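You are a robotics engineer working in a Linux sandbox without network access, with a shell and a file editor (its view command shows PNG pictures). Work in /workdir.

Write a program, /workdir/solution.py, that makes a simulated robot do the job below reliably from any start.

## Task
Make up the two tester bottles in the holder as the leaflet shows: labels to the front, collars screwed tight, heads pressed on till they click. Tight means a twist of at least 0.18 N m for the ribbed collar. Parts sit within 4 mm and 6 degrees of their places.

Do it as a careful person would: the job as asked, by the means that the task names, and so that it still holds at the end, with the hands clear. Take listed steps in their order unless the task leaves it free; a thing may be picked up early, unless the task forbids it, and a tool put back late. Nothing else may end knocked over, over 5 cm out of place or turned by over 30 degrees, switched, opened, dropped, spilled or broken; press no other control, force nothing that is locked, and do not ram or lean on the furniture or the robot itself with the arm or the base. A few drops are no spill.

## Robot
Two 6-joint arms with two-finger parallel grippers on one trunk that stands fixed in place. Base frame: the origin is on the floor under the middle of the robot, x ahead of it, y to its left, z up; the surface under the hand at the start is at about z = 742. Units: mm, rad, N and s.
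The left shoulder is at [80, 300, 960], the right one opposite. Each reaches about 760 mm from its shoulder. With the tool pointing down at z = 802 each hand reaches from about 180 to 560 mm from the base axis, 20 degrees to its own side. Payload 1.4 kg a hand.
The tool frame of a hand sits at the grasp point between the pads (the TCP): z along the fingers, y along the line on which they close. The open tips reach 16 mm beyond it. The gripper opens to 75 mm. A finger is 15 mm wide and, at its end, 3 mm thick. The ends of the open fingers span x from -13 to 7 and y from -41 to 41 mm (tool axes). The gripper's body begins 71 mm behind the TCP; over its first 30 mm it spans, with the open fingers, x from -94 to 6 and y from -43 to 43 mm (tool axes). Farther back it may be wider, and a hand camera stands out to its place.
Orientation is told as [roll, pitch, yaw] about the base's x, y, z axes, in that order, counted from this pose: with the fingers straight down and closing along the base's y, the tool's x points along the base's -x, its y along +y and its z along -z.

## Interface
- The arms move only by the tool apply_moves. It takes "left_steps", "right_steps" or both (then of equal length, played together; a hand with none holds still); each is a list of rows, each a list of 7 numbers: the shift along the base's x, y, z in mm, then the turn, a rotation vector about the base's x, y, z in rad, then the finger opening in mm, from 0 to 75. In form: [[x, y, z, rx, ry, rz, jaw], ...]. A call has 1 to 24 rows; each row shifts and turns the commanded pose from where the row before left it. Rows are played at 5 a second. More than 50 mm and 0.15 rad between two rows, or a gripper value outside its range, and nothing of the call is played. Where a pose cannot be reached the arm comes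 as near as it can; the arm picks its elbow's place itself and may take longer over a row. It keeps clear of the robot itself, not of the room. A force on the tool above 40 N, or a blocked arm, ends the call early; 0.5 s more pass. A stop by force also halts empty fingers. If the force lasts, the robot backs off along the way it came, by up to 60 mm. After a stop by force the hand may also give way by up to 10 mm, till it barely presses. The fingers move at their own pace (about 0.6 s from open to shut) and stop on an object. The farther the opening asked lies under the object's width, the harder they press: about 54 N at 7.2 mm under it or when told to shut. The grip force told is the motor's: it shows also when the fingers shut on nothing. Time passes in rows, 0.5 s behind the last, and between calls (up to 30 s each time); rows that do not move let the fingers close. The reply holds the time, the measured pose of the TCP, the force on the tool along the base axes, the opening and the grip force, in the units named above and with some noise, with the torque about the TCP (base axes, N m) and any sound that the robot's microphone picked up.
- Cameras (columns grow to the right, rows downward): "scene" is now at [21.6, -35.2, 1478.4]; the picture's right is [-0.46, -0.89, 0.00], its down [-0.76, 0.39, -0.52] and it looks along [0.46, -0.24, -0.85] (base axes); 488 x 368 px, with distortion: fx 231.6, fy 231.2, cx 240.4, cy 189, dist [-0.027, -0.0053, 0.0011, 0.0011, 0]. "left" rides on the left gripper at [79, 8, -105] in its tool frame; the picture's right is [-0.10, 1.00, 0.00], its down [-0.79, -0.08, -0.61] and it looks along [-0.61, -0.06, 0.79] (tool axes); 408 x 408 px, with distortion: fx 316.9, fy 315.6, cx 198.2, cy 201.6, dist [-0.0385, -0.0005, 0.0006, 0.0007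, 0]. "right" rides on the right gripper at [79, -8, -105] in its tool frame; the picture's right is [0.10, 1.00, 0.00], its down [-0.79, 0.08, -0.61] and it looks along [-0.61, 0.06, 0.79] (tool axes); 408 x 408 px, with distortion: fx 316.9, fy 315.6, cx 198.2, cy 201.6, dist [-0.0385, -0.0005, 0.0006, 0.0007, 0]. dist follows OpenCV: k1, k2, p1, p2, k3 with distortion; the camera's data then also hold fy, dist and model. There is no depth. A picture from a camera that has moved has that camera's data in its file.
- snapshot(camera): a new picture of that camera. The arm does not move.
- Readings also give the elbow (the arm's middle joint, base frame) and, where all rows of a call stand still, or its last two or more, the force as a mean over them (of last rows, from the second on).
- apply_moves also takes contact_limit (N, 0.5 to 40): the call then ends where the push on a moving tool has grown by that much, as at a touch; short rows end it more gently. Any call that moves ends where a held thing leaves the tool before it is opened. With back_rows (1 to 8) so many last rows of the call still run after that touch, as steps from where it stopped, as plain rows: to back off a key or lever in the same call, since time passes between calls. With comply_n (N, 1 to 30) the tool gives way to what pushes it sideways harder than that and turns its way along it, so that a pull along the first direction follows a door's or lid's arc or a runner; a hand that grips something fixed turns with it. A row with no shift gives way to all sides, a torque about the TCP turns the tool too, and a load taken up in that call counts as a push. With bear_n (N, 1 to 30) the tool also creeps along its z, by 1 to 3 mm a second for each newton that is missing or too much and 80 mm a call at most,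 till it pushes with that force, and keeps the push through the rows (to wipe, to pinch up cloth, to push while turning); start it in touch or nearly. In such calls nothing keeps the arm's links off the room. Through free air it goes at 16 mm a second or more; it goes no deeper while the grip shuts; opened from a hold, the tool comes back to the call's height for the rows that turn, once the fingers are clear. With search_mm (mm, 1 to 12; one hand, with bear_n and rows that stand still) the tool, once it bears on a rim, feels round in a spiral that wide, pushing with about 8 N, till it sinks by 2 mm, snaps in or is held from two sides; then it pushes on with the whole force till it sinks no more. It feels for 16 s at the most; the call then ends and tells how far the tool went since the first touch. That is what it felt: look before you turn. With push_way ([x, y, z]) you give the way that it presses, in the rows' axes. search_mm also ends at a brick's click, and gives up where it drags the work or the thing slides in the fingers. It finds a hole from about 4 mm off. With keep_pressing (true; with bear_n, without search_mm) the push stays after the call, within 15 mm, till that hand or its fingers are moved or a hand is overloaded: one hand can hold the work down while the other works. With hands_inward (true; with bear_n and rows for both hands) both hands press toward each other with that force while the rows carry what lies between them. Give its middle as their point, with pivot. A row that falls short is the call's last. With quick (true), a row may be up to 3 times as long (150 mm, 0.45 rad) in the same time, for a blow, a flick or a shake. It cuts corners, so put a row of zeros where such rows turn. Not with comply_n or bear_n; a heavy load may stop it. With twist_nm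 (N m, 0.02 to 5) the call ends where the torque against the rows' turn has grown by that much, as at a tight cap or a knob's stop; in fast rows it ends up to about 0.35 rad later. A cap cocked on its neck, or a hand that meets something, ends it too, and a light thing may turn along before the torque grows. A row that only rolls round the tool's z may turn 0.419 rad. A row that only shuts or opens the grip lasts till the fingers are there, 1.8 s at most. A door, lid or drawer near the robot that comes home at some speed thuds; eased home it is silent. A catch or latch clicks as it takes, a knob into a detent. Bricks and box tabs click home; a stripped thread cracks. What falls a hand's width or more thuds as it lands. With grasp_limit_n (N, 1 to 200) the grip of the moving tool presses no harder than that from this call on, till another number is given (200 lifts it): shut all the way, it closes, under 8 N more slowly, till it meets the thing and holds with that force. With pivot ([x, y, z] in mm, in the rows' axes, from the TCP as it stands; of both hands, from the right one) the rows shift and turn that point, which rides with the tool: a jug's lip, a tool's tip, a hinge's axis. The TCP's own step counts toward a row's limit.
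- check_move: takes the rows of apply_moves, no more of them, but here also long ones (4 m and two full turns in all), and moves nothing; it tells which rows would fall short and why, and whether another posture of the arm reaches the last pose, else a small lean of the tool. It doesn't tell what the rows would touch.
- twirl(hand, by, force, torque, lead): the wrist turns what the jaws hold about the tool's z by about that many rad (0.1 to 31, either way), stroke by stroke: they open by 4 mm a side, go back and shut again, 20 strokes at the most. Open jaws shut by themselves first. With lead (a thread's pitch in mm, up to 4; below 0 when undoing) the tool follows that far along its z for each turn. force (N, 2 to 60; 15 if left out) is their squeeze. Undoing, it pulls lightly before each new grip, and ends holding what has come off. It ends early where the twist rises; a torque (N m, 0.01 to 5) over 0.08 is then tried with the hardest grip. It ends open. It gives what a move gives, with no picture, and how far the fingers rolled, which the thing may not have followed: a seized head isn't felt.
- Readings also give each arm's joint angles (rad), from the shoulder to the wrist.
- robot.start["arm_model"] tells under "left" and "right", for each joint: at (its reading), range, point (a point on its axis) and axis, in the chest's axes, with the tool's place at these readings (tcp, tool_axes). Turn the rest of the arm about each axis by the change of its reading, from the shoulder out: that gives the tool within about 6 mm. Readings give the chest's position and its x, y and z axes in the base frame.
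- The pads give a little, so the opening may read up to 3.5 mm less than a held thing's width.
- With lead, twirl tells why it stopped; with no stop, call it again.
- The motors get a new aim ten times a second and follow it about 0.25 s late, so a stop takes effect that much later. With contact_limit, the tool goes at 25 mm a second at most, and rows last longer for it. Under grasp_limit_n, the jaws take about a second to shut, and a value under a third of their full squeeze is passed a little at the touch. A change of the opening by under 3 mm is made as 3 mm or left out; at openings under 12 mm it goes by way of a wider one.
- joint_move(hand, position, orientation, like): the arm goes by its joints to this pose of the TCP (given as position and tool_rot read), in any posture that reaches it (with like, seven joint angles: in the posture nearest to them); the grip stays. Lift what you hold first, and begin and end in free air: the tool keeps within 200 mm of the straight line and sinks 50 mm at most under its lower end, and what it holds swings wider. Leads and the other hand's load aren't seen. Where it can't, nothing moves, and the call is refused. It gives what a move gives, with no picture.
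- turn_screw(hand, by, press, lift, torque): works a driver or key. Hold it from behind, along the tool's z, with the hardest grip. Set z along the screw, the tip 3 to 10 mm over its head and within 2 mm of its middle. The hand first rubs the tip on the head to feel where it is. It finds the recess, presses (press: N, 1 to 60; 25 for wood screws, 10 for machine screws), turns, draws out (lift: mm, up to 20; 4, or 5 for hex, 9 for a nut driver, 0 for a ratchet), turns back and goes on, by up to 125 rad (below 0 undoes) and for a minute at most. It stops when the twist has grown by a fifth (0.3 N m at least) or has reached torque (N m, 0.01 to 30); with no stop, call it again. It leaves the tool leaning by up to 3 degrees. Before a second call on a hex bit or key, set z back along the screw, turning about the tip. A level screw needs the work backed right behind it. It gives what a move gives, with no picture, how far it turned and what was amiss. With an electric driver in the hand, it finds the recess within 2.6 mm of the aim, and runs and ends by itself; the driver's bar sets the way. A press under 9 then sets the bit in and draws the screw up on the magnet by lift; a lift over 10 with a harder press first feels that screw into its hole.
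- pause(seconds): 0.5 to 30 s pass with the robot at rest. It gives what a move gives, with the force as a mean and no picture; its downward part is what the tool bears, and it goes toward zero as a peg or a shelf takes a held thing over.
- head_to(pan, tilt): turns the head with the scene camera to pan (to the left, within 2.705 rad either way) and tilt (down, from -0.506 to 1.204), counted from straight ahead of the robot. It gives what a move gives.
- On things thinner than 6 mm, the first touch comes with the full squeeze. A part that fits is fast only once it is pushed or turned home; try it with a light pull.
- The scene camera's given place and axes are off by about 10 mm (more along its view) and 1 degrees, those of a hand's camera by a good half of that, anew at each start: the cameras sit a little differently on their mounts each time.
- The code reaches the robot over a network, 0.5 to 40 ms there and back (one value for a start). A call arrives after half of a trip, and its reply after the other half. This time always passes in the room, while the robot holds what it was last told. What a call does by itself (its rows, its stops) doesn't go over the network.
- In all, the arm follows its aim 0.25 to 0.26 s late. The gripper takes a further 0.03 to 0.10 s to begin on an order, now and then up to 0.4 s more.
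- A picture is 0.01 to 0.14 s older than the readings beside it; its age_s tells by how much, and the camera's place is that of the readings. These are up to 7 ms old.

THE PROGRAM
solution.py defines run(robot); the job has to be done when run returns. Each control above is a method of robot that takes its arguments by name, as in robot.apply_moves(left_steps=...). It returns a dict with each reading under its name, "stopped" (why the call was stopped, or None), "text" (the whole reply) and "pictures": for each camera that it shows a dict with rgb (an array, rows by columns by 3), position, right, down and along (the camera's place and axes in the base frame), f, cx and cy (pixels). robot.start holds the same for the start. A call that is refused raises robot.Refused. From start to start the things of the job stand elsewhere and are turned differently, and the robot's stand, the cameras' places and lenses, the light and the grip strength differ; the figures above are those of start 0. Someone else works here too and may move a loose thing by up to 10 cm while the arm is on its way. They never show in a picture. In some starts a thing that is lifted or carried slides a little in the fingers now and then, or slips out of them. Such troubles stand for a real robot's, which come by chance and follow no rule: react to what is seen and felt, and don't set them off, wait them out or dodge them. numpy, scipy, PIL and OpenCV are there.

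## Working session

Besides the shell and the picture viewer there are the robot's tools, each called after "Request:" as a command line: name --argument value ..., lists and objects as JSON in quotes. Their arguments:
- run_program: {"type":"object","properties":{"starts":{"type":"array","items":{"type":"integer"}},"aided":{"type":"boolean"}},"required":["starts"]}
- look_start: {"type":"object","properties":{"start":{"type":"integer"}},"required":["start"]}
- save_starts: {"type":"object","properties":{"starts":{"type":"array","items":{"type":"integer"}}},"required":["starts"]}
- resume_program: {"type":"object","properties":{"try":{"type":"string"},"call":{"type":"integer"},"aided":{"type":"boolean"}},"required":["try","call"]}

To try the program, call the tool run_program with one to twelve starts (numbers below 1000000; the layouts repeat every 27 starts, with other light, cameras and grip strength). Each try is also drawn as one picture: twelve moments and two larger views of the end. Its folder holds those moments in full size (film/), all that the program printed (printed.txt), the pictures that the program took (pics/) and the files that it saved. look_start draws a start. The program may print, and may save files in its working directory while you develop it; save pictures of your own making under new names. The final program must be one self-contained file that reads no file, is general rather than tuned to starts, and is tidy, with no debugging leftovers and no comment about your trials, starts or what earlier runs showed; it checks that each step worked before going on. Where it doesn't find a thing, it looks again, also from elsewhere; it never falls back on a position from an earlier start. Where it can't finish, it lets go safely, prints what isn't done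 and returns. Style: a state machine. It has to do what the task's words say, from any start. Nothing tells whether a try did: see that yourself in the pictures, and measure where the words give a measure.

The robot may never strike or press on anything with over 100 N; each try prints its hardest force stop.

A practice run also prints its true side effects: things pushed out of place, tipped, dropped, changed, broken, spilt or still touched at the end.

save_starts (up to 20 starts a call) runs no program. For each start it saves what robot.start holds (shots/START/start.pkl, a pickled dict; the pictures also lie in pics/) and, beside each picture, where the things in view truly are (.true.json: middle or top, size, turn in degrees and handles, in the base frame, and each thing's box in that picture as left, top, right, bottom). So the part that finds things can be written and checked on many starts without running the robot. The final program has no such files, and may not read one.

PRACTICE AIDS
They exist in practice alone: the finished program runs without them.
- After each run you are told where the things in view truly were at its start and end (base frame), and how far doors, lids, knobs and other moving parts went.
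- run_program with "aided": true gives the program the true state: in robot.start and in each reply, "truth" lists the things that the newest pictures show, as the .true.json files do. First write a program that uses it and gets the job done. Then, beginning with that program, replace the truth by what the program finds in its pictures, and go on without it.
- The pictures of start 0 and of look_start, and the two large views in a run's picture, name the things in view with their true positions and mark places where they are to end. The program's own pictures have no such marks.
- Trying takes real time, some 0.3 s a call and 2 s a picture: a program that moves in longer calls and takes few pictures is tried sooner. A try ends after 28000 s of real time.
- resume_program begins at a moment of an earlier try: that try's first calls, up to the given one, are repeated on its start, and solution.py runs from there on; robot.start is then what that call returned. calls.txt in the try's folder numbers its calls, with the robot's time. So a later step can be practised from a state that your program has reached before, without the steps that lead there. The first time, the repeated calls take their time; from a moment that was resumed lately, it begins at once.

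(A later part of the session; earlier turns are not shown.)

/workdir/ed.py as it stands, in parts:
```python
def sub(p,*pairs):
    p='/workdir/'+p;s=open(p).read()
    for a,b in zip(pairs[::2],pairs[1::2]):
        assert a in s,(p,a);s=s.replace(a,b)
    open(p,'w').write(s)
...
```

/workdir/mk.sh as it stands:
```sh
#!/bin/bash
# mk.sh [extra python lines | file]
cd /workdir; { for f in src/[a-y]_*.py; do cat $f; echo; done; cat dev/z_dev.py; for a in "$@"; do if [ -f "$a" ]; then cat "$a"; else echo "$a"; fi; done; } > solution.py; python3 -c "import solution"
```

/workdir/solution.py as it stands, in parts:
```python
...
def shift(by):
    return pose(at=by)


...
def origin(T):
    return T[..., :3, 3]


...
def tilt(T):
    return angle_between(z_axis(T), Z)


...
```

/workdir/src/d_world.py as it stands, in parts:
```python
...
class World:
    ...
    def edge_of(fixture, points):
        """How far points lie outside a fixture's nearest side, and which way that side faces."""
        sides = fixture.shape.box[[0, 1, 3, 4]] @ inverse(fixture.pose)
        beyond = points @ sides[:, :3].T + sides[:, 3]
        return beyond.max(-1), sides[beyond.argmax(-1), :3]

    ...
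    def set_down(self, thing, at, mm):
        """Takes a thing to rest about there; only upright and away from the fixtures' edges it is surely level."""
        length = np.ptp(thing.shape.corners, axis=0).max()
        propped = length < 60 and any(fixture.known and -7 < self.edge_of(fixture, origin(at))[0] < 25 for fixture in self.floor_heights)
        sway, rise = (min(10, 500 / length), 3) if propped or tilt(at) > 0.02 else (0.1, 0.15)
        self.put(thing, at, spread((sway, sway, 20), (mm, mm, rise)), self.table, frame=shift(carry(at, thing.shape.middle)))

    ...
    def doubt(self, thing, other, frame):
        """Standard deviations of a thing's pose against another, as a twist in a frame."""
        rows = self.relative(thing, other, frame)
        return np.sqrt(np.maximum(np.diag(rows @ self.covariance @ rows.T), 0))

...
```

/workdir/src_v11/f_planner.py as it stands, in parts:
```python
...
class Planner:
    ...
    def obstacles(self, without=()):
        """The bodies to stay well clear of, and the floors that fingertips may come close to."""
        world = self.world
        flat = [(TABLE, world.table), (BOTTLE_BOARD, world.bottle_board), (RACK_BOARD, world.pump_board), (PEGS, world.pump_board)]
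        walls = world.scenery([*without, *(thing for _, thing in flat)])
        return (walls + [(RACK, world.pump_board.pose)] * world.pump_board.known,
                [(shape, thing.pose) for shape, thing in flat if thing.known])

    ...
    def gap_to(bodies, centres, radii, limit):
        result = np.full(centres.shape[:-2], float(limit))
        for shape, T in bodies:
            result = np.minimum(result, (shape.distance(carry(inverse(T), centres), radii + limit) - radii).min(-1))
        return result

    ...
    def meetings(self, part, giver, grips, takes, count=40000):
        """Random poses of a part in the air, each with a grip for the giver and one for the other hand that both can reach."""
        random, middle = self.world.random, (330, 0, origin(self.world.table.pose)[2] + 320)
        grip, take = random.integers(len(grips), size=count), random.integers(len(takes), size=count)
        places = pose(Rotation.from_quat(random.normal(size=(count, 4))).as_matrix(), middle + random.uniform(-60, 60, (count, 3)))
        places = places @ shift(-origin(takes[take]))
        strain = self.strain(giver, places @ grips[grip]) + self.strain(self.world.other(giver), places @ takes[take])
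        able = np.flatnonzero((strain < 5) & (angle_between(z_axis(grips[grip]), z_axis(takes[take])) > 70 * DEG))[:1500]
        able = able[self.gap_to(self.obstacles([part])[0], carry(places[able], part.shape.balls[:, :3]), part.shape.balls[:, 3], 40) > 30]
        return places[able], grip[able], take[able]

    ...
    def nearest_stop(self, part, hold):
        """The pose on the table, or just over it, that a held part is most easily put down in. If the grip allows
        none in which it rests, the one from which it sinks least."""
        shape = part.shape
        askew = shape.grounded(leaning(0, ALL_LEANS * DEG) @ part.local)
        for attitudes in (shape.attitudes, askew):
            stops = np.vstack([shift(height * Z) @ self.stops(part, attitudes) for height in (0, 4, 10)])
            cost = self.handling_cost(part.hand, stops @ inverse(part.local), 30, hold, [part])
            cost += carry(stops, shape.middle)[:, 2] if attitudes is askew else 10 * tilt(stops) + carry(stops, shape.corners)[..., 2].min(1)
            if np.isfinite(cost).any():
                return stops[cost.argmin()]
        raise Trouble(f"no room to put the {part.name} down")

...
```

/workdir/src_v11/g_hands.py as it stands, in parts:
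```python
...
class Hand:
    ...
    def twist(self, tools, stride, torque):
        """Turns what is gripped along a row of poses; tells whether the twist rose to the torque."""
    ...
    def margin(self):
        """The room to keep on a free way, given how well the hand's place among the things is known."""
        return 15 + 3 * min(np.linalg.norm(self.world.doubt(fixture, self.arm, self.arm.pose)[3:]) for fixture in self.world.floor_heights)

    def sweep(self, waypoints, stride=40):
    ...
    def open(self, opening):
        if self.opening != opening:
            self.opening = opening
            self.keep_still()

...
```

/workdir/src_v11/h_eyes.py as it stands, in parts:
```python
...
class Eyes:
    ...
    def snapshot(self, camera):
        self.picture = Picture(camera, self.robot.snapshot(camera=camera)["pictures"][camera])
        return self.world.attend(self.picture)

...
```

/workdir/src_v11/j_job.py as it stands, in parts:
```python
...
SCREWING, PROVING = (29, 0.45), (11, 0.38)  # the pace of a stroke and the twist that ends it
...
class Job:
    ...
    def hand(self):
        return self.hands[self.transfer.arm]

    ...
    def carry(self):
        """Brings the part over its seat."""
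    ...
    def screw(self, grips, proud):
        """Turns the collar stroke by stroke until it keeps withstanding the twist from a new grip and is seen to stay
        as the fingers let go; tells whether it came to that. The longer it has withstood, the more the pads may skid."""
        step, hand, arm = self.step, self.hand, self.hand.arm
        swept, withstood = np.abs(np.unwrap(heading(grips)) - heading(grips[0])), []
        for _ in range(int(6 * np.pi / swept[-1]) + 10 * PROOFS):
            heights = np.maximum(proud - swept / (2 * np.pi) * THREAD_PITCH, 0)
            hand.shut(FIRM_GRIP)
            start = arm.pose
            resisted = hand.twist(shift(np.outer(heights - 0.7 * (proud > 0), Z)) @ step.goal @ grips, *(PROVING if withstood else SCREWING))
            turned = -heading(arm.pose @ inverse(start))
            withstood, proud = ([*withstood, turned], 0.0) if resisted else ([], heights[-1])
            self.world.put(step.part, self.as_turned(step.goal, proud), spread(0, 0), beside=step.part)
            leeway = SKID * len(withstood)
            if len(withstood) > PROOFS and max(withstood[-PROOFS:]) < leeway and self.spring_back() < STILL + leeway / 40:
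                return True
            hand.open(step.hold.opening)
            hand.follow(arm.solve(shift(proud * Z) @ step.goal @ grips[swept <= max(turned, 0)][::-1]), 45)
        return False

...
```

```bash
cd /workdir && PYTHONPATH=. python3 - <<'E'
from ed import *
sub('src/d_world.py',
'''        propped = length < 60 and any(fixture.known and -7 < self.edge_of(fixture, origin(at))[0] < 25 for fixture in self.floor_heights)
''','''        propped = length < 60 and any(fixture.known and -7 < self.edge_of(fixture, origin(at))[0] < 25
                                      for fixture in self.floor_heights)
''')
sub('src/f_planner.py',
'''        able = able[self.gap_to(self.obstacles([part])[0], carry(places[able], part.shape.balls[:, :3]), part.shape.balls[:, 3], 40) > 30]
''','''        centres, radii = carry(places[able], part.shape.balls[:, :3]), part.shape.balls[:, 3]
        able = able[self.gap_to(self.obstacles([part])[0], centres, radii, 40) > 30]
''',
'''            cost += carry(stops, shape.middle)[:, 2] if attitudes is askew else 10 * tilt(stops) + carry(stops, shape.corners)[..., 2].min(1)
''','''            cost += (carry(stops, shape.middle)[:, 2] if attitudes is askew
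                     else 10 * tilt(stops) + carry(stops, shape.corners)[..., 2].min(1))
''')
sub('src/g_hands.py',
'''        return 15 + 3 * min(np.linalg.norm(self.world.doubt(fixture, self.arm, self.arm.pose)[3:]) for fixture in self.world.floor_heights)
''','''        doubts = [self.world.doubt(fixture, self.arm, self.arm.pose)[3:] for fixture in self.world.floor_heights]
        return 15 + 3 * np.linalg.norm(doubts, axis=1).min()
''')
sub('src/j_job.py',
'''            start = arm.pose
            resisted = hand.twist(shift(np.outer(heights - 0.7 * (proud > 0), Z)) @ step.goal @ grips, *(PROVING if withstood else SCREWING))
''','''            start, tools = arm.pose, shift(np.outer(heights - 0.7 * (proud > 0), Z)) @ step.goal @ grips
            resisted = hand.twist(tools, *(PROVING if withstood else SCREWING))
''')
E
./fin.sh; rm -rf src_v11; cp -r src src_v11; cp solution.py final_v11.py; python3 - <<'E'
import re
s=open('/workdir/solution.py').read()
for n in set(re.findall(r'def (\w+)',s))|set(re.findall(r'\b([A-Z][A-Z_]{2,})\b',s)):
    if len(re.findall(r'\b'+n+r'\b',s,re.I))<2: print('unused',n)
E
```

```text
unused INTER_NEAREST
unused __str__
unused __len__
unused BORDER_REPLICATE
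unused INTER_LINEAR
```

Request:
run_program --starts '[334,335,336,337,338,339,340,341,342,343,344,345]'

```text
start 334: the program ran to its end; ended at 749 s after 541 calls; force stops 0; side effects: none; picture: runs/067_start334/film.png
truly, at the start (base frame, mm): green bottle middle [418.0, 378.0, 833.0], turned -79.0 degrees; green neck ring middle [336.0, 457.0, 759.0], turned -106.0 degrees; pump middle [548.0, -13.0, 858.0], turned -75.0 degrees; pink bottle middle [413.0, 470.0, 833.0], turned -162.0 degrees; pump middle [566.0, -80.0, 858.0], turned -75.0 degrees; ribbed collar middle [452.0, 6.0, 763.0], turned -75.0 degrees; pump head middle [465.0, -95.0, 764.0], turned -75.0 degrees; ribbed collar middle [465.0, -44.0, 763.0], turned -75.0 degrees; pump head middle [478.0, -144.0, 764.0], turned -75.0 degrees; pump board middle [510.0, -59.0, 829.0], turned -75.0 degrees; bottle board middle [369.0, 420.0, 749.0], turned -79.0 degrees; bottle holder middle [416.0, 180.0, 771.0], turned -75.0 degrees; teal t-shirt middle [776.0, -205.0, 773.0], its own corners (two of the hem, then the upper outer ends) [[842.0, -206.0, 747.0], [792.0, -129.0, 747.0], [756.0, -111.0, 746.0], [840.0, -273.0, 746.0]], the middle of its top edge [675.0, -210.0, 747.0], 20% lying open
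truly, at the end (base frame, mm): green bottle middle [408.0, 230.0, 837.0], turned -75.0 degrees; green neck ring middle [408.0, 229.0, 891.0], turned -147.0 degrees; pump middle [408.0, 230.0, 862.0], turned -49.0 degrees; pink bottle middle [434.0, 133.0, 837.0], turned -75.0 degrees; pink neck ring middle [434.0, 133.0, 891.0], turned -125.0 degrees; pump middle [435.0, 133.0, 862.0], turned -50.0 degrees; ribbed collar middle [434.0, 133.0, 912.0], turned -95.0 degrees; pump head middle [396.0, 227.0, 956.0], turned -74.0 degrees; ribbed collar middle [408.0, 230.0, 912.0], turned -48.0 degrees; pump head middle [422.0, 130.0, 956.0], turned -77.0 degrees; bottle board middle [369.0, 420.0, 749.0], turned -79.0 degrees
Both testers are made up.

start 335: the program ran to its end; ended at 921 s after 624 calls; force stops 0; side effects: none; picture: runs/067_start335/film.png
truly, at the start (base frame, mm): green bottle middle [486.0, 157.0, 826.0], turned 48.0 degrees; green neck ring middle [577.0, 207.0, 744.0], turned -24.0 degrees; pump middle [555.0, -241.0, 851.0], turned -84.0 degrees; pink bottle middle [473.0, 233.0, 826.0], turned -21.0 degrees; pink neck ring middle [392.0, 145.0, 752.0], turned -30.0 degrees; pump middle [563.0, -310.0, 851.0], turned -84.0 degrees; ribbed collar middle [464.0, -207.0, 756.0], turned -84.0 degrees; pump head middle [461.0, -310.0, 757.0], turned -84.0 degrees; ribbed collar middle [469.0, -259.0, 756.0], turned -84.0 degrees; pump head middle [505.0, -354.0, 757.0], turned 61.0 degrees; pump board middle [511.0, -280.0, 822.0], turned -84.0 degrees; bottle holder middle [456.0, -30.0, 764.0], turned -84.0 degrees; bottle board middle [450.0, 231.0, 742.0], turned -84.0 degrees; orange towel middle [644.0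, 447.0, 765.0], its own corners [[703.0, 334.0, 740.0], [599.0, 451.0, 742.0], [681.0, 491.0, 776.0], [687.0, 373.0, 781.0]], 17% lying open
truly, at the end (base frame, mm): green bottle middle [455.0, 20.0, 830.0], turned -84.0 degrees; green neck ring middle [454.0, 20.0, 884.0], turned -86.0 degrees; pump middle [456.0, 20.0, 855.0], turned -40.0 degrees; pink bottle middle [465.0, -79.0, 830.0], turned -84.0 degrees; pink neck ring middle [465.0, -78.0, 884.0], turned -48.0 degrees; pump middle [466.0, -79.0, 855.0], turned 26.0 degrees; ribbed collar middle [455.0, 20.0, 905.0], turned -37.0 degrees; pump head middle [443.0, 19.0, 949.0], turned -84.0 degrees; ribbed collar middle [465.0, -79.0, 905.0], turned -18.0 degrees; pump head middle [453.0, -79.0, 950.0], turned -85.0 degrees
Both testers are made up.

start 336: the program ran to its end; ended at 809 s after 581 calls; force stops 0; side effects: none; picture: runs/067_start336/film.png
truly, at the start (base frame, mm): green bottle middle [489.0, 329.0, 823.0], turned -88.0 degrees; green neck ring middle [357.0, 357.0, 746.0], turned 15.0 degrees; pump middle [559.0, -69.0, 848.0], turned -73.0 degrees; pink bottle middle [499.0, 462.0, 823.0], turned -95.0 degrees; pink neck ring middle [434.0, 357.0, 749.0], turned -95.0 degrees; pump middle [579.0, -136.0, 848.0], turned -73.0 degrees; ribbed collar middle [478.0, -40.0, 753.0], turned 88.0 degrees; pump head middle [479.0, -155.0, 754.0], turned -73.0 degrees; ribbed collar middle [477.0, -103.0, 753.0], turned -73.0 degrees; pump head middle [494.0, -203.0, 754.0], turned -73.0 degrees; pump board middle [523.0, -117.0, 819.0], turned -73.0 degrees; bottle board middle [448.0, 378.0, 739.0], turned -88.0 degrees; teal t-shirt middle [782.0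, -280.0, 763.0], its own corners (two of the hem, then the upper outer ends) [[848.0, -286.0, 737.0], [803.0, -205.0, 737.0], [769.0, -184.0, 736.0], [841.0, -352.0, 736.0]], the middle of its top edge [681.0, -277.0, 737.0], 20% lying open
truly, at the end (base frame, mm): green bottle middle [446.0, 180.0, 827.0], turned -79.0 degrees; green neck ring middle [447.0, 180.0, 881.0], turned -10.0 degrees; pump middle [447.0, 180.0, 852.0], turned -49.0 degrees; pink bottle middle [465.0, 82.0, 827.0], turned -80.0 degrees; pink neck ring middle [464.0, 81.0, 881.0], turned -136.0 degrees; pump middle [465.0, 82.0, 852.0], turned -44.0 degrees; ribbed collar middle [446.0, 180.0, 902.0], turned 59.0 degrees; pump head middle [434.0, 178.0, 946.0], turned -78.0 degrees; ribbed collar middle [465.0, 82.0, 902.0], turned -62.0 degrees; pump head middle [453.0, 80.0, 946.0], turned -79.0 degrees; bottle board middle [448.0, 378.0, 739.0], turned -88.0 degrees
Both testers are made up.

start 337: the program ran to its end; ended at 819 s after 578 calls; force stops 0; side effects: none; picture: runs/067_start337/film.png
truly, at the start (base frame, mm): green bottle middle [458.0, 222.0, 829.0], turned -84.0 degrees; green neck ring middle [366.0, 328.0, 755.0], turned -39.0 degrees; pump middle [549.0, -179.0, 854.0], turned -80.0 degrees; pink bottle middle [463.0, 307.0, 829.0], turned -81.0 degrees; pink neck ring middle [388.0, 254.0, 755.0], turned -21.0 degrees; pump middle [562.0, -248.0, 854.0], turned -80.0 degrees; ribbed collar middle [455.0, -153.0, 759.0], turned -80.0 degrees; pump head middle [460.0, -255.0, 760.0], turned -80.0 degrees; ribbed collar middle [464.0, -204.0, 759.0], turned -80.0 degrees; pump head middle [469.0, -305.0, 760.0], turned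 -80.0 degrees; bottle holder middle [433.0, 23.0, 767.0], turned -80.0 degrees; bottle board middle [413.0, 267.0, 745.0], turned -84.0 degrees; pump board middle [508.0, -222.0, 825.0], turned -80.0 degrees
truly, at the end (base frame, mm): green bottle middle [429.0, 73.0, 833.0], turned -80.0 degrees; green neck ring middle [429.0, 74.0, 887.0], turned -77.0 degrees; pump middle [430.0, 73.0, 858.0], turned -30.0 degrees; pink bottle middle [447.0, -25.0, 833.0], turned -80.0 degrees; pink neck ring middle [446.0, -26.0, 887.0], turned -40.0 degrees; pump middle [447.0, -25.0, 858.0], turned -54.0 degrees; ribbed collar middle [447.0, -25.0, 908.0], turned -80.0 degrees; pump head middle [417.0, 71.0, 953.0], turned -82.0 degrees; ribbed collar middle [429.0, 73.0, 908.0], turned -119.0 degrees; pump head middle [434.0, -27.0, 952.0], turned -80.0 degrees; bottle board middle [413.0, 267.0, 745.0], turned -84.0 degrees; orange towel middle [585.0, 513.0, 768.0], its own corners [[653.0, 404.0, 743.0], [540.0, 514.0, 745.0], [619.0, 560.0, 779.0], [634.0, 443.0, 784.0]], 17% lying open
Both testers are made up.

start 338: the program ran to its end; ended at 790 s after 567 calls; force stops 0; side effects: none; picture: runs/067_start338/film.png
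truly, at the start (base frame, mm): green bottle middle [478.0, 265.0, 818.0], turned -74.0 degrees; green neck ring middle [363.0, 369.0, 744.0], turned -101.0 degrees; pump middle [544.0, -149.0, 843.0], turned -81.0 degrees; pink bottle middle [471.0, 356.0, 818.0], turned -169.0 degrees; pink neck ring middle [421.0, 252.0, 744.0], turned 137.0 degrees; pump middle [554.0, -219.0, 843.0], turned -81.0 degrees; ribbed collar middle [450.0, -120.0, 748.0], turned -81.0 degrees; pump head middle [474.0, -211.0, 749.0], turned -85.0 degrees; ribbed collar middle [458.0, -171.0, 748.0], turned -81.0 degrees; pump head middle [460.0, -272.0, 749.0], turned -81.0 degrees; bottle board middle [426.0, 302.0, 734.0], turned -74.0 degrees; orange towel middle [600.0, 542.0, 757.0], its own corners [[664.0, 431.0, 732.0], [555.0, 544.0, 734.0], [635.0, 587.0, 768.0], [646.0, 470.0, 773.0]], 17% lying open; pump board middle [501.0, -191.0, 814.0], turned -81.0 degrees
truly, at the end (base frame, mm): green bottle middle [431.0, 107.0, 822.0], turned -82.0 degrees; green neck ring middle [430.0, 106.0, 876.0], turned -151.0 degrees; pump middle [432.0, 107.0, 847.0], turned -53.0 degrees; pink bottle middle [446.0, 7.0, 822.0], turned -82.0 degrees; pink neck ring middle [445.0, 7.0, 876.0], turned 96.0 degrees; pump middle [446.0, 7.0, 847.0], turned -56.0 degrees; ribbed collar middle [446.0, 7.0, 897.0], turned -70.0 degrees; pump head middle [419.0, 105.0, 941.0], turned -82.0 degrees; ribbed collar middle [431.0, 107.0, 897.0], turned -63.0 degrees; pump head middle [433.0, 5.0, 941.0], turned -82.0 degrees; bottle board middle [426.0, 302.0, 734.0], turned -74.0 degrees
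Both testers are made up.

start 339: the program ran to its end; ended at 907 s after 651 calls; force stops 0; side effects: none; picture: runs/067_start339/film.png
truly, at the start (base frame, mm): green bottle middle [589.0, 53.0, 825.0], turned -103.0 degrees; green neck ring middle [466.0, 172.0, 743.0], turned 56.0 degrees; pump middle [555.0, -351.0, 850.0], turned -96.0 degrees; pink bottle middle [598.0, 170.0, 825.0], turned -151.0 degrees; pink neck ring middle [504.0, 112.0, 751.0], turned -24.0 degrees; ribbed collar middle [461.0, -274.0, 755.0], turned -168.0 degrees; pump head middle [449.0, -400.0, 756.0], turned -96.0 degrees; ribbed collar middle [467.0, -351.0, 755.0], turned -96.0 degrees; pump head middle [444.0, -449.0, 756.0], turned -96.0 degrees; pump board middle [504.0, -381.0, 821.0], turned -96.0 degrees; bottle holder middle [499.0, -124.0, 763.0], turned -96.0 degrees; bottle board middle [561.0, 110.0, 741.0], turned -103.0 degrees
truly, at the end (base frame, mm): green bottle middle [509.0, -75.0, 829.0], turned -96.0 degrees; green neck ring middle [508.0, -75.0, 883.0], turned -6.0 degrees; pump middle [510.0, -75.0, 854.0], turned -62.0 degrees; pink bottle middle [499.0, -174.0, 829.0], turned -96.0 degrees; pink neck ring middle [499.0, -174.0, 883.0], turned -78.0 degrees; pump middle [499.0, -175.0, 854.0], turned -70.0 degrees; ribbed collar middle [509.0, -75.0, 904.0], turned 176.0 degrees; pump head middle [497.0, -74.0, 948.0], turned -95.0 degrees; ribbed collar middle [499.0, -174.0, 904.0], turned -39.0 degrees; pump head middle [486.0, -173.0, 948.0], turned -96.0 degrees; pump board middle [504.0, -381.0, 821.0], turned -96.0 degrees
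pink bottle for the holder: it has turned in the fingers
Both testers are made up.

start 340: the program ran to its end; ended at 770 s after 561 calls; force stops 0; side effects: none; picture: runs/067_start340/film.png
truly, at the start (base frame, mm): green bottle middle [505.0, 45.0, 819.0], turned -7.0 degrees; green neck ring middle [418.0, 203.0, 742.0], turned 56.0 degrees; pump middle [448.0, -348.0, 844.0], turned -101.0 degrees; pink bottle middle [542.0, 158.0, 819.0], turned -101.0 degrees; pink neck ring middle [446.0, 86.0, 745.0], turned -101.0 degrees; pump middle [435.0, -417.0, 844.0], turned -101.0 degrees; ribbed collar middle [371.0, -289.0, 749.0], turned -101.0 degrees; pump head middle [338.0, -386.0, 750.0], turned -101.0 degrees; ribbed collar middle [360.0, -340.0, 749.0], turned -101.0 degrees; pump head middle [328.0, -435.0, 750.0], turned -101.0 degrees; pump board middle [394.0, -373.0, 815.0], turned -101.0 degrees; bottle holder middle [415.0, -117.0, 757.0], turned -101.0 degrees; bottle board middle [493.0, 117.0, 735.0], turned -101.0 degrees
truly, at the end (base frame, mm): green bottle middle [430.0, -69.0, 823.0], turned -102.0 degrees; green neck ring middle [429.0, -70.0, 877.0], turned 24.0 degrees; pump middle [430.0, -69.0, 848.0], turned -64.0 degrees; pink bottle middle [410.0, -167.0, 823.0], turned -101.0 degrees; pink neck ring middle [408.0, -167.0, 877.0], turned -138.0 degrees; pump middle [410.0, -167.0, 848.0], turned -56.0 degrees; ribbed collar middle [430.0, -69.0, 898.0], turned -113.0 degrees; pump head middle [418.0, -67.0, 942.0], turned -101.0 degrees; ribbed collar middle [410.0, -167.0, 898.0], turned -34.0 degrees; pump head middle [398.0, -164.0, 942.0], turned -102.0 degrees; pump board middle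 [394.0, -373.0, 815.0], turned -101.0 degrees; teal t-shirt middle [569.0, -621.0, 759.0], its own corners (two of the hem, then the upper outer ends) [[627.0, -652.0, 733.0], [616.0, -560.0, 733.0], [592.0, -528.0, 732.0], [596.0, -711.0, 732.0]], the middle of its top edge [475.0, -581.0, 733.0], 20% lying open
Both testers are made up.

start 341: the program ran to its end; ended at 2319 s after 1184 calls; force stops 1, the hardest at 40 N; side effects: none; picture: runs/067_start341/film.png
truly, at the start (base frame, mm): green bottle middle [543.0, 86.0, 833.0], turned -80.0 degrees; pump middle [540.0, -307.0, 858.0], turned -88.0 degrees; pink bottle middle [531.0, 209.0, 833.0], turned -90.0 degrees; pink neck ring middle [396.0, 133.0, 755.0], turned 170.0 degrees; pump middle [542.0, -377.0, 858.0], turned -88.0 degrees; ribbed collar middle [450.0, -267.0, 763.0], turned -88.0 degrees; pump head middle [441.0, -370.0, 764.0], turned -88.0 degrees; ribbed collar middle [452.0, -319.0, 763.0], turned -88.0 degrees; pump head middle [443.0, -420.0, 764.0], turned -88.0 degrees; bottle board middle [492.0, 159.0, 749.0], turned -90.0 degrees; pump board middle [493.0, -344.0, 829.0], turned -88.0 degrees
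truly, at the end (base frame, mm): green bottle middle [468.0, -36.0, 837.0], turned -90.0 degrees; green neck ring middle [467.0, -37.0, 891.0], turned -137.0 degrees; pump middle [468.0, -36.0, 862.0], turned -25.0 degrees; pink bottle middle [468.0, -136.0, 837.0], turned -90.0 degrees; pink neck ring middle [469.0, -136.0, 891.0], turned -166.0 degrees; pump middle [469.0, -137.0, 862.0], turned -56.0 degrees; ribbed collar middle [468.0, -36.0, 912.0], turned -74.0 degrees; pump head middle [455.0, -36.0, 956.0], turned -91.0 degrees; ribbed collar middle [468.0, -136.0, 912.0], turned -30.0 degrees; pump head middle [456.0, -137.0, 956.0], turned -88.0 degrees; pump board middle [493.0, -344.0, 829.0], turned -88.0 degrees
collar for the green bottle: the left arm stopped in row 13 (left hand): the force on the tool passed its limit at 40 N (the readings are from after the stop); the commanded pose is now the measured one
head for the pink bottle: the right arm fell short
head for the pink bottle: it is not where it was
head for the pink bottle: it is nowhere to be seen
head for the pink bottle: it is nowhere to be seen
head for the pink bottle: it faces another way than it seemed
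Both testers are made up.

start 342: the program ran to its end; ended at 739 s after 532 calls; force stops 0; side effects: none; picture: runs/067_start342/film.png
truly, at the start (base frame, mm): green bottle middle [599.0, 212.0, 819.0], turned -95.0 degrees; green neck ring middle [530.0, 351.0, 745.0], turned 97.0 degrees; pump middle [587.0, -204.0, 844.0], turned -93.0 degrees; pink bottle middle [607.0, 312.0, 819.0], turned -95.0 degrees; pink neck ring middle [534.0, 198.0, 745.0], turned 57.0 degrees; pump middle [583.0, -274.0, 844.0], turned -93.0 degrees; ribbed collar middle [487.0, -122.0, 747.0], turned -7.0 degrees; pump head middle [483.0, -257.0, 750.0], turned -93.0 degrees; ribbed collar middle [480.0, -189.0, 749.0], turned -179.0 degrees; pump head middle [480.0, -307.0, 750.0], turned -93.0 degrees
truly, at the end (base frame, mm): green bottle middle [528.0, 70.0, 823.0], turned -93.0 degrees; green neck ring middle [528.0, 69.0, 877.0], turned 130.0 degrees; pump middle [529.0, 70.0, 848.0], turned -65.0 degrees; pink bottle middle [523.0, -31.0, 823.0], turned -93.0 degrees; pink neck ring middle [522.0, -30.0, 877.0], turned 40.0 degrees; pump middle [523.0, -30.0, 848.0], turned -71.0 degrees; ribbed collar middle [523.0, -31.0, 898.0], turned -58.0 degrees; pump head middle [516.0, 71.0, 942.0], turned -95.0 degrees; ribbed collar middle [528.0, 70.0, 898.0], turned 179.0 degrees; pump head middle [510.0, -29.0, 942.0], turned -93.0 degrees
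Both testers are made up.

start 343: the program ran to its end; ended at 849 s after 590 calls; force stops 0; side effects: none; picture: runs/067_start343/film.png
truly, at the start (base frame, mm): green bottle middle [556.0, 198.0, 821.0], turned -176.0 degrees; green neck ring middle [630.0, 236.0, 739.0], turned -33.0 degrees; pump middle [624.0, -189.0, 846.0], turned -84.0 degrees; pink bottle middle [549.0, 349.0, 821.0], turned 33.0 degrees; pink neck ring middle [436.0, 238.0, 747.0], turned 25.0 degrees; pump middle [632.0, -259.0, 846.0], turned -84.0 degrees; ribbed collar middle [532.0, -156.0, 751.0], turned -84.0 degrees; pump head middle [530.0, -259.0, 752.0], turned -84.0 degrees; ribbed collar middle [538.0, -208.0, 751.0], turned -84.0 degrees; pump head middle [543.0, -313.0, 752.0], turned 59.0 degrees; bottle board middle [505.0, 266.0, 737.0], turned -79.0 degrees
truly, at the end (base frame, mm): green bottle middle [517.0, 68.0, 825.0], turned -82.0 degrees; green neck ring middle [516.0, 67.0, 879.0], turned -102.0 degrees; pump middle [517.0, 68.0, 850.0], turned -60.0 degrees; pink bottle middle [531.0, -31.0, 825.0], turned -82.0 degrees; pink neck ring middle [531.0, -30.0, 879.0], turned -8.0 degrees; pump middle [532.0, -32.0, 850.0], turned -55.0 degrees; ribbed collar middle [517.0, 68.0, 900.0], turned -103.0 degrees; pump head middle [504.0, 65.0, 944.0], turned -81.0 degrees; ribbed collar middle [531.0, -31.0, 900.0], turned -21.0 degrees; pump head middle [519.0, -34.0, 944.0], turned -82.0 degrees
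Both testers are made up.

start 344: the program ran to its end; ended at 821 s after 572 calls; force stops 0; side effects: none; picture: runs/067_start344/film.png
truly, at the start (base frame, mm): green bottle middle [544.0, 141.0, 825.0], turned -131.0 degrees; green neck ring middle [455.0, 270.0, 751.0], turned -120.0 degrees; pump middle [477.0, -270.0, 850.0], turned -100.0 degrees; pink bottle middle [575.0, 247.0, 825.0], turned -159.0 degrees; pink neck ring middle [429.0, 165.0, 751.0], turned -174.0 degrees; pump middle [465.0, -339.0, 850.0], turned -100.0 degrees; ribbed collar middle [398.0, -212.0, 755.0], turned -100.0 degrees; pump head middle [367.0, -310.0, 756.0], turned -100.0 degrees; ribbed collar middle [389.0, -263.0, 755.0], turned -100.0 degrees; pump head middle [358.0, -360.0, 756.0], turned -100.0 degrees; pump board middle [424.0, -296.0, 821.0], turned -100.0 degrees; bottle holder middle [440.0, -40.0, 763.0], turned -100.0 degrees; bottle board middle [513.0, 209.0, 741.0], turned -97.0 degrees
truly, at the end (base frame, mm): green bottle middle [453.0, 9.0, 829.0], turned -100.0 degrees; green neck ring middle [452.0, 9.0, 883.0], turned -174.0 degrees; pump middle [454.0, 9.0, 854.0], turned -67.0 degrees; pink bottle middle [435.0, -91.0, 829.0], turned -100.0 degrees; pink neck ring middle [434.0, -90.0, 883.0], turned 148.0 degrees; pump middle [436.0, -91.0, 854.0], turned -63.0 degrees; ribbed collar middle [435.0, -91.0, 904.0], turned -75.0 degrees; pump head middle [423.0, -89.0, 948.0], turned -101.0 degrees; ribbed collar middle [453.0, 9.0, 904.0], turned -139.0 degrees; pump head middle [441.0, 11.0, 948.0], turned -100.0 degrees; pump board middle [424.0, -296.0, 821.0], turned -100.0 degrees
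Both testers are made up.

start 345: the program ran to its end; ended at 768 s after 544 calls; force stops 0; side effects: none; picture: runs/067_start345/film.png
truly, at the start (base frame, mm): green bottle middle [493.0, 298.0, 826.0], turned -87.0 degrees; green neck ring middle [423.0, 402.0, 752.0], turned -33.0 degrees; pump middle [522.0, -116.0, 851.0], turned -87.0 degrees; pink bottle middle [493.0, 437.0, 826.0], turned -120.0 degrees; pink neck ring middle [419.0, 274.0, 752.0], turned 61.0 degrees; pump middle [526.0, -186.0, 851.0], turned -87.0 degrees; ribbed collar middle [432.0, -78.0, 756.0], turned -87.0 degrees; pump head middle [424.0, -180.0, 757.0], turned -87.0 degrees; ribbed collar middle [435.0, -130.0, 756.0], turned -87.0 degrees; pump head middle [427.0, -230.0, 757.0], turned -87.0 degrees; pump board middle [476.0, -154.0, 822.0], turned -87.0 degrees; teal t-shirt middle [706.0, -352.0, 766.0], its own corners (two of the hem, then the upper outer ends) [[770.0, -367.0, 740.0], [737.0, -281.0, 740.0], [705.0, -256.0, 739.0], [754.0, -432.0, 739.0]], the middle of its top edge [605.0, -336.0, 740.0], 20% lying open; bottle board middle [451.0, 346.0, 742.0], turned -87.0 degrees; bottle holder middle [433.0, 99.0, 764.0], turned -87.0 degrees
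truly, at the end (base frame, mm): green bottle middle [435.0, 149.0, 830.0], turned -87.0 degrees; green neck ring middle [435.0, 150.0, 884.0], turned -60.0 degrees; pump middle [435.0, 150.0, 855.0], turned -57.0 degrees; pink bottle middle [440.0, 49.0, 830.0], turned -87.0 degrees; pink neck ring middle [440.0, 50.0, 884.0], turned 36.0 degrees; pump middle [441.0, 50.0, 855.0], turned -43.0 degrees; ribbed collar middle [440.0, 49.0, 905.0], turned -109.0 degrees; pump head middle [422.0, 149.0, 950.0], turned -87.0 degrees; ribbed collar middle [435.0, 149.0, 905.0], turned -78.0 degrees; pump head middle [428.0, 49.0, 949.0], turned -87.0 degrees; bottle board middle [451.0, 346.0, 742.0], turned -87.0 degrees
Both testers are made up.
```

```bash
cd /workdir; ls runs/067_start341 | head -20; ls runs/067_start341/pics | wc -l; ls runs/067_start341/pics | head -5; grep -n -i "stop\|short" runs/067_start341/calls.txt | grep -v torque | cut -c1-300 | head; head -5 runs/067_start341/calls.txt | cut -c1-200
```

```text
calls.txt
film
film.png
pics
printed.txt
solution.py
942
000_left.json
000_left.png
000_right.json
000_right.png
000_scene.json
1 2.8 s apply_moves
2 4.1 s apply_moves
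3 4.2 s snapshot
4 5.4 s apply_moves
5 5.5 s snapshot
```

View /workdir/runs/067_start341/film.png

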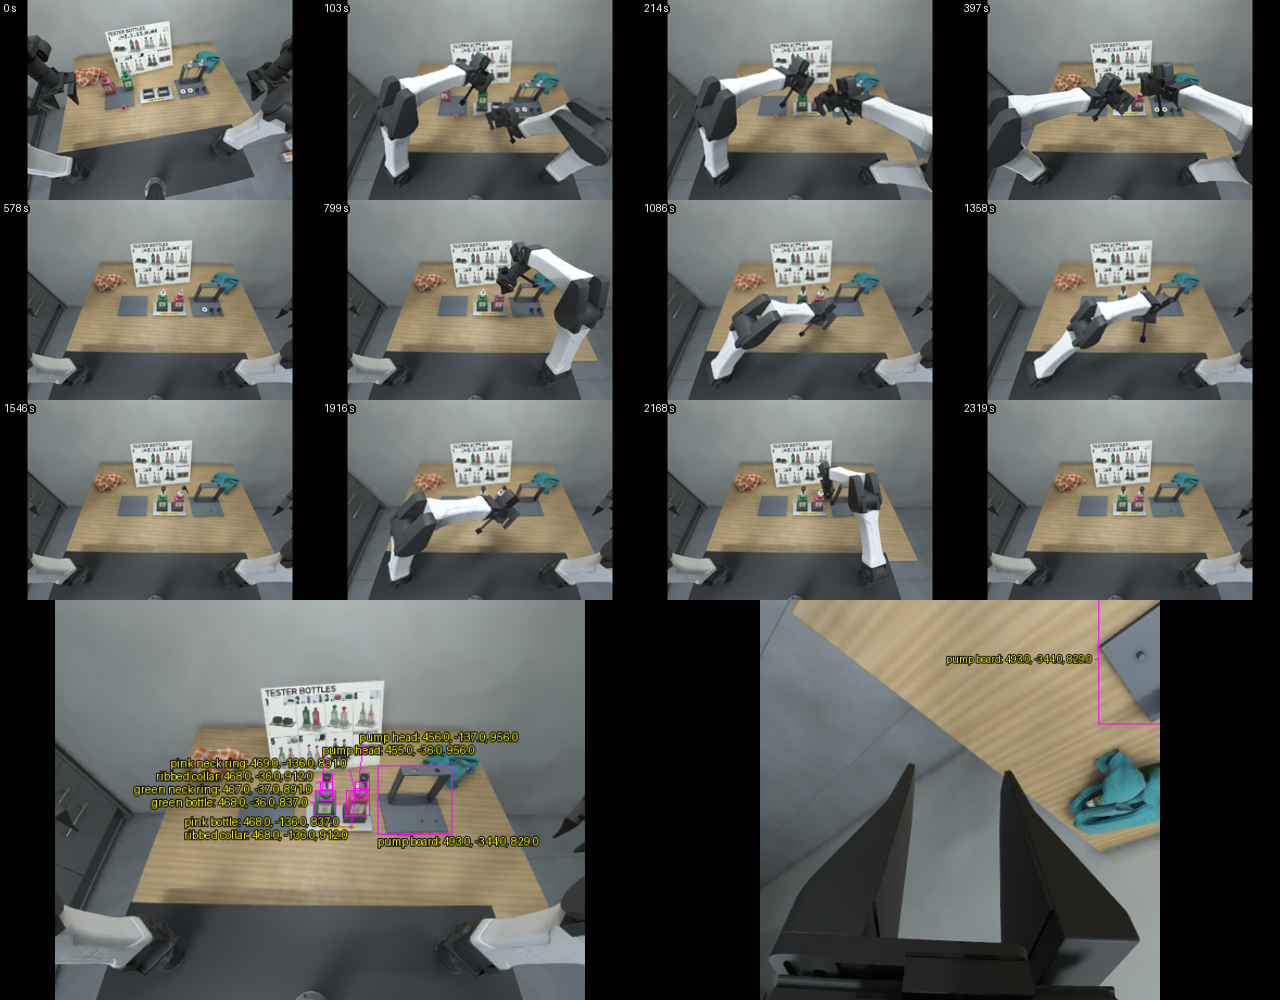

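```bash
cd /workdir && awk '$2>500 && $2<590' runs/067_start341/calls.txt | awk '{printf "%s:%s:%s ",$1,$2,substr($4,1,1)}'; echo; awk '$2>940 && $2<1075' runs/067_start341/calls.txt | awk '{printf "%s:%s:%s ",$1,$2,substr($4,1,1)}'; echo; ls runs/067_start341/pics | sed -n 200,215p; cat runs/067_start341/pics/100_*.json | head -c 900; ls runs/067_start341/film
```

```text
400:501.0:a 401:502.7:a 402:507.9:a 403:509.0:a 404:512.8:a 405:514.5:a 406:519.7:a 407:520.8:a 408:524.6:a 409:526.5:a 410:531.7:a 411:532.8:a 412:536.6:a 413:538.3:a 414:543.5:a 415:544.6:a 416:547.6:a 417:549.3:a 418:550.9:a 419:552.0:a 420:553.0:a 421:554.7:a 422:555.9:a 423:557.0:a 424:558.1:a 425:559.9:a 426:562.0:a 427:563.4:a 428:564.3:a 429:565.9:a 430:568.8:a 431:569.8:a 432:570.9:a 433:572.5:a 434:573.4:a 435:577.8:a 436:577.8:s 437:583.2:a 438:584.4:a 439:584.4:s 440:586.3:a 441:586.4:s 442:588.3:a 
697:941.4:a 698:945.7:a 699:945.7:s 700:950.6:a 701:954.4:a 702:954.5:s 703:960.0:a 704:960.0:s 705:962.4:a 706:962.5:s 707:964.5:a 708:964.5:s 709:981.2:a 710:986.3:a 711:986.3:s 712:991.0:a 713:991.0:s 714:995.2:a 715:995.2:s 716:998.0:a 717:998.0:s 718:1010.7:a 719:1010.7:s 720:1013.9:a 721:1013.9:s 722:1016.1:a 723:1016.1:s 724:1030.4:a 725:1030.4:s 726:1035.3:a 727:1035.4:s 728:1038.9:a 729:1038.9:s 730:1041.4:a 731:1041.4:s 732:1043.5:a 733:1043.5:s 734:1059.3:a 735:1059.4:s 736:1062.0:a 737:1062.0:s 738:1064.2:a 739:1064.2:s 
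1127_left.png
1129_left.json
1129_left.png
1131_left.json
1131_left.png
1133_scene.json
1133_scene.png
1135_right.json
1135_right.png
1137_right.json
1137_right.png
1139_right.json
1139_right.png
113_left.json
113_left.png
1141_right.json
00_0s.png
01_103s.png
02_214s.png
03_397s.png
04_578s.png
05_799s.png
06_1086s.png
07_1358s.png
08_1546s.png
09_1916s.png
10_2168s.png
11_2319s.pngcat: 'runs/067_start341/pics/100_*.json': No such file or directory
```

```bash
cd /workdir && cat > dev/pics.py <<'E'
import sys,glob,cv2,numpy as np
d=sys.argv[1];a,b=int(sys.argv[2]),int(sys.argv[3])
F=sorted((int(f.split('/')[-1].split('_')[0]),f) for f in glob.glob(f'/workdir/runs/{d}/pics/*.png'))
ims=[]
for n,f in F:
    if a<=n<=b:
        im=cv2.imread(f)
        if 'scene' not in f: im=np.ascontiguousarray(im[::-1,::-1])
        im=cv2.resize(im,(340,340));cv2.putText(im,f.split('/')[-1][:-4],(3,14),0,.5,(0,255,255),1);ims.append(im)
c=5;ims+=[ims[0]*0]*(-len(ims)%c)
cv2.imwrite('/tmp/m.png',np.vstack([np.hstack(ims[i:i+c]) for i in range(0,len(ims),c)]))
E
awk '$2>420 && $2<500' runs/067_start341/calls.txt | awk '{printf "%s:%s:%s ",$1,$2,substr($4,1,1)}'; echo; awk '$2>875 && $2<946' runs/067_start341/calls.txt | awk '{printf "%s:%s:%s ",$1,$2,substr($4,1,1)}'; python3 dev/pics.py 067_start341 668 704
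```

```text
337:422.4:a 338:426.3:a 339:426.4:s 340:426.7:s 341:427.0:s 342:428.2:a 343:429.1:a 344:430.1:a 345:430.1:s 346:430.3:s 347:431.7:a 348:431.8:s 349:431.9:s 350:433.3:a 351:434.3:a 352:435.2:a 353:435.3:s 354:435.5:s 355:437.1:a 356:437.1:s 357:437.5:s 358:438.8:a 359:439.7:a 360:439.8:s 361:440.0:s 362:441.3:a 363:441.3:s 364:441.5:s 365:442.7:a 366:443.6:a 367:444.6:a 368:445.6:a 369:445.6:s 370:445.8:s 371:447.4:a 372:447.4:s 373:447.8:s 374:449.2:a 375:449.2:s 376:449.5:s 377:450.6:a 378:451.8:a 379:453.4:a 380:453.4:s 381:453.7:s 382:454.1:s 383:458.7:a 384:461.3:a 385:463.6:a 386:463.7:s 387:465.4:a 388:465.4:s 389:467.3:a 390:472.5:a 391:473.6:a 392:477.6:a 393:479.3:a 394:484.5:a 395:485.6:a 396:489.4:a 397:490.9:a 398:496.1:a 399:497.2:a 
645:876.4:a 646:876.5:s 647:876.9:s 648:881.0:a 649:881.9:a 650:882.9:a 651:883.8:a 652:883.9:s 653:884.4:s 654:885.8:a 655:886.8:a 656:887.7:a 657:888.7:a 658:888.7:s 659:889.2:s 660:891.1:a 661:892.1:a 662:893.0:a 663:894.0:a 664:894.0:s 665:894.5:s 666:896.2:a 667:897.2:a 668:898.1:a 669:899.1:a 670:899.1:s 671:899.6:s 672:901.3:a 673:902.2:a 674:903.2:a 675:904.2:a 676:905.3:a 677:906.5:a 678:907.6:a 679:909.4:a 680:911.2:a 681:912.2:a 682:913.1:a 683:914.7:a 684:919.1:a 685:922.4:a 686:923.4:a 687:923.4:s 688:927.4:a 689:927.5:s 690:928.7:a 691:929.7:a 692:933.1:a 693:933.1:s 694:936.5:a 695:937.7:a 696:937.7:s 697:941.4:a 698:945.7:a 699:945.7:s 
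```

View /tmp/m.png

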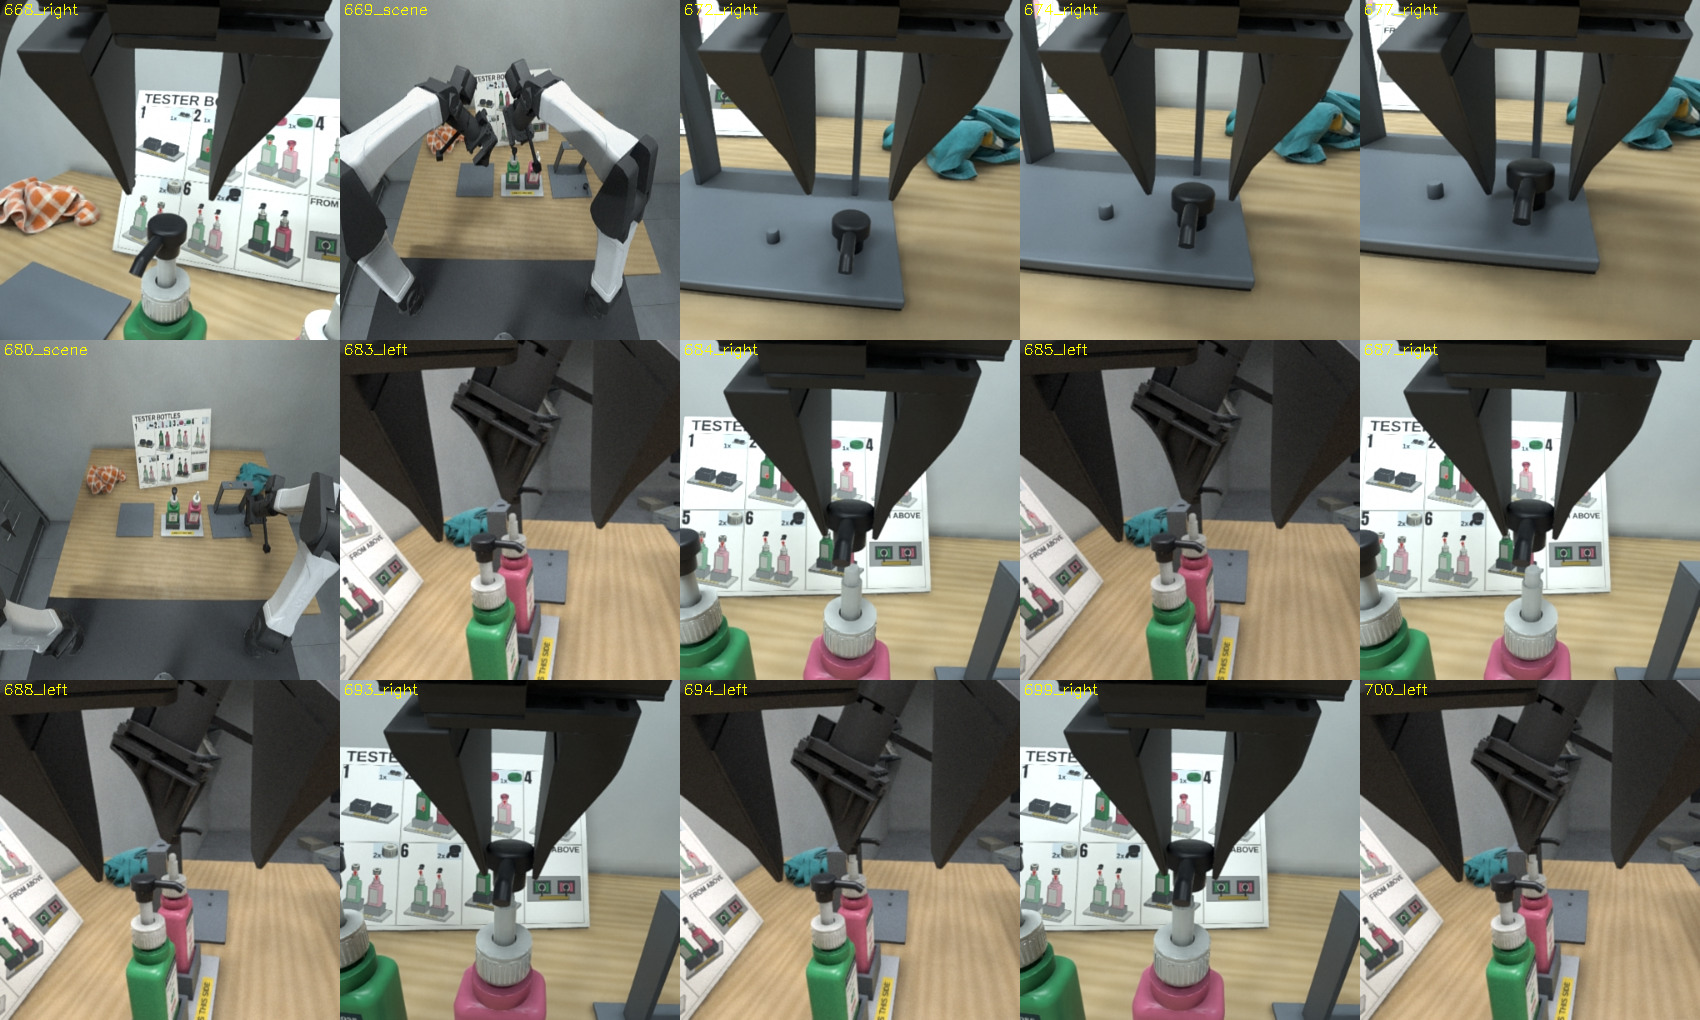

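```bash
cd /workdir && python3 dev/pics.py 067_start341 709 745; cat > dev/e30.py <<'E'
def run(robot):
    print(robot.start['text'][:1500])
    for x in robot.snapshot(camera='scene').get('truth') or []:
        if 'head' in x['name'] or 'pink' in x['name'] or 'collar' in x['name']: print(x)
E
./mk.sh dev/e30.py
```

```text
(no output)
```

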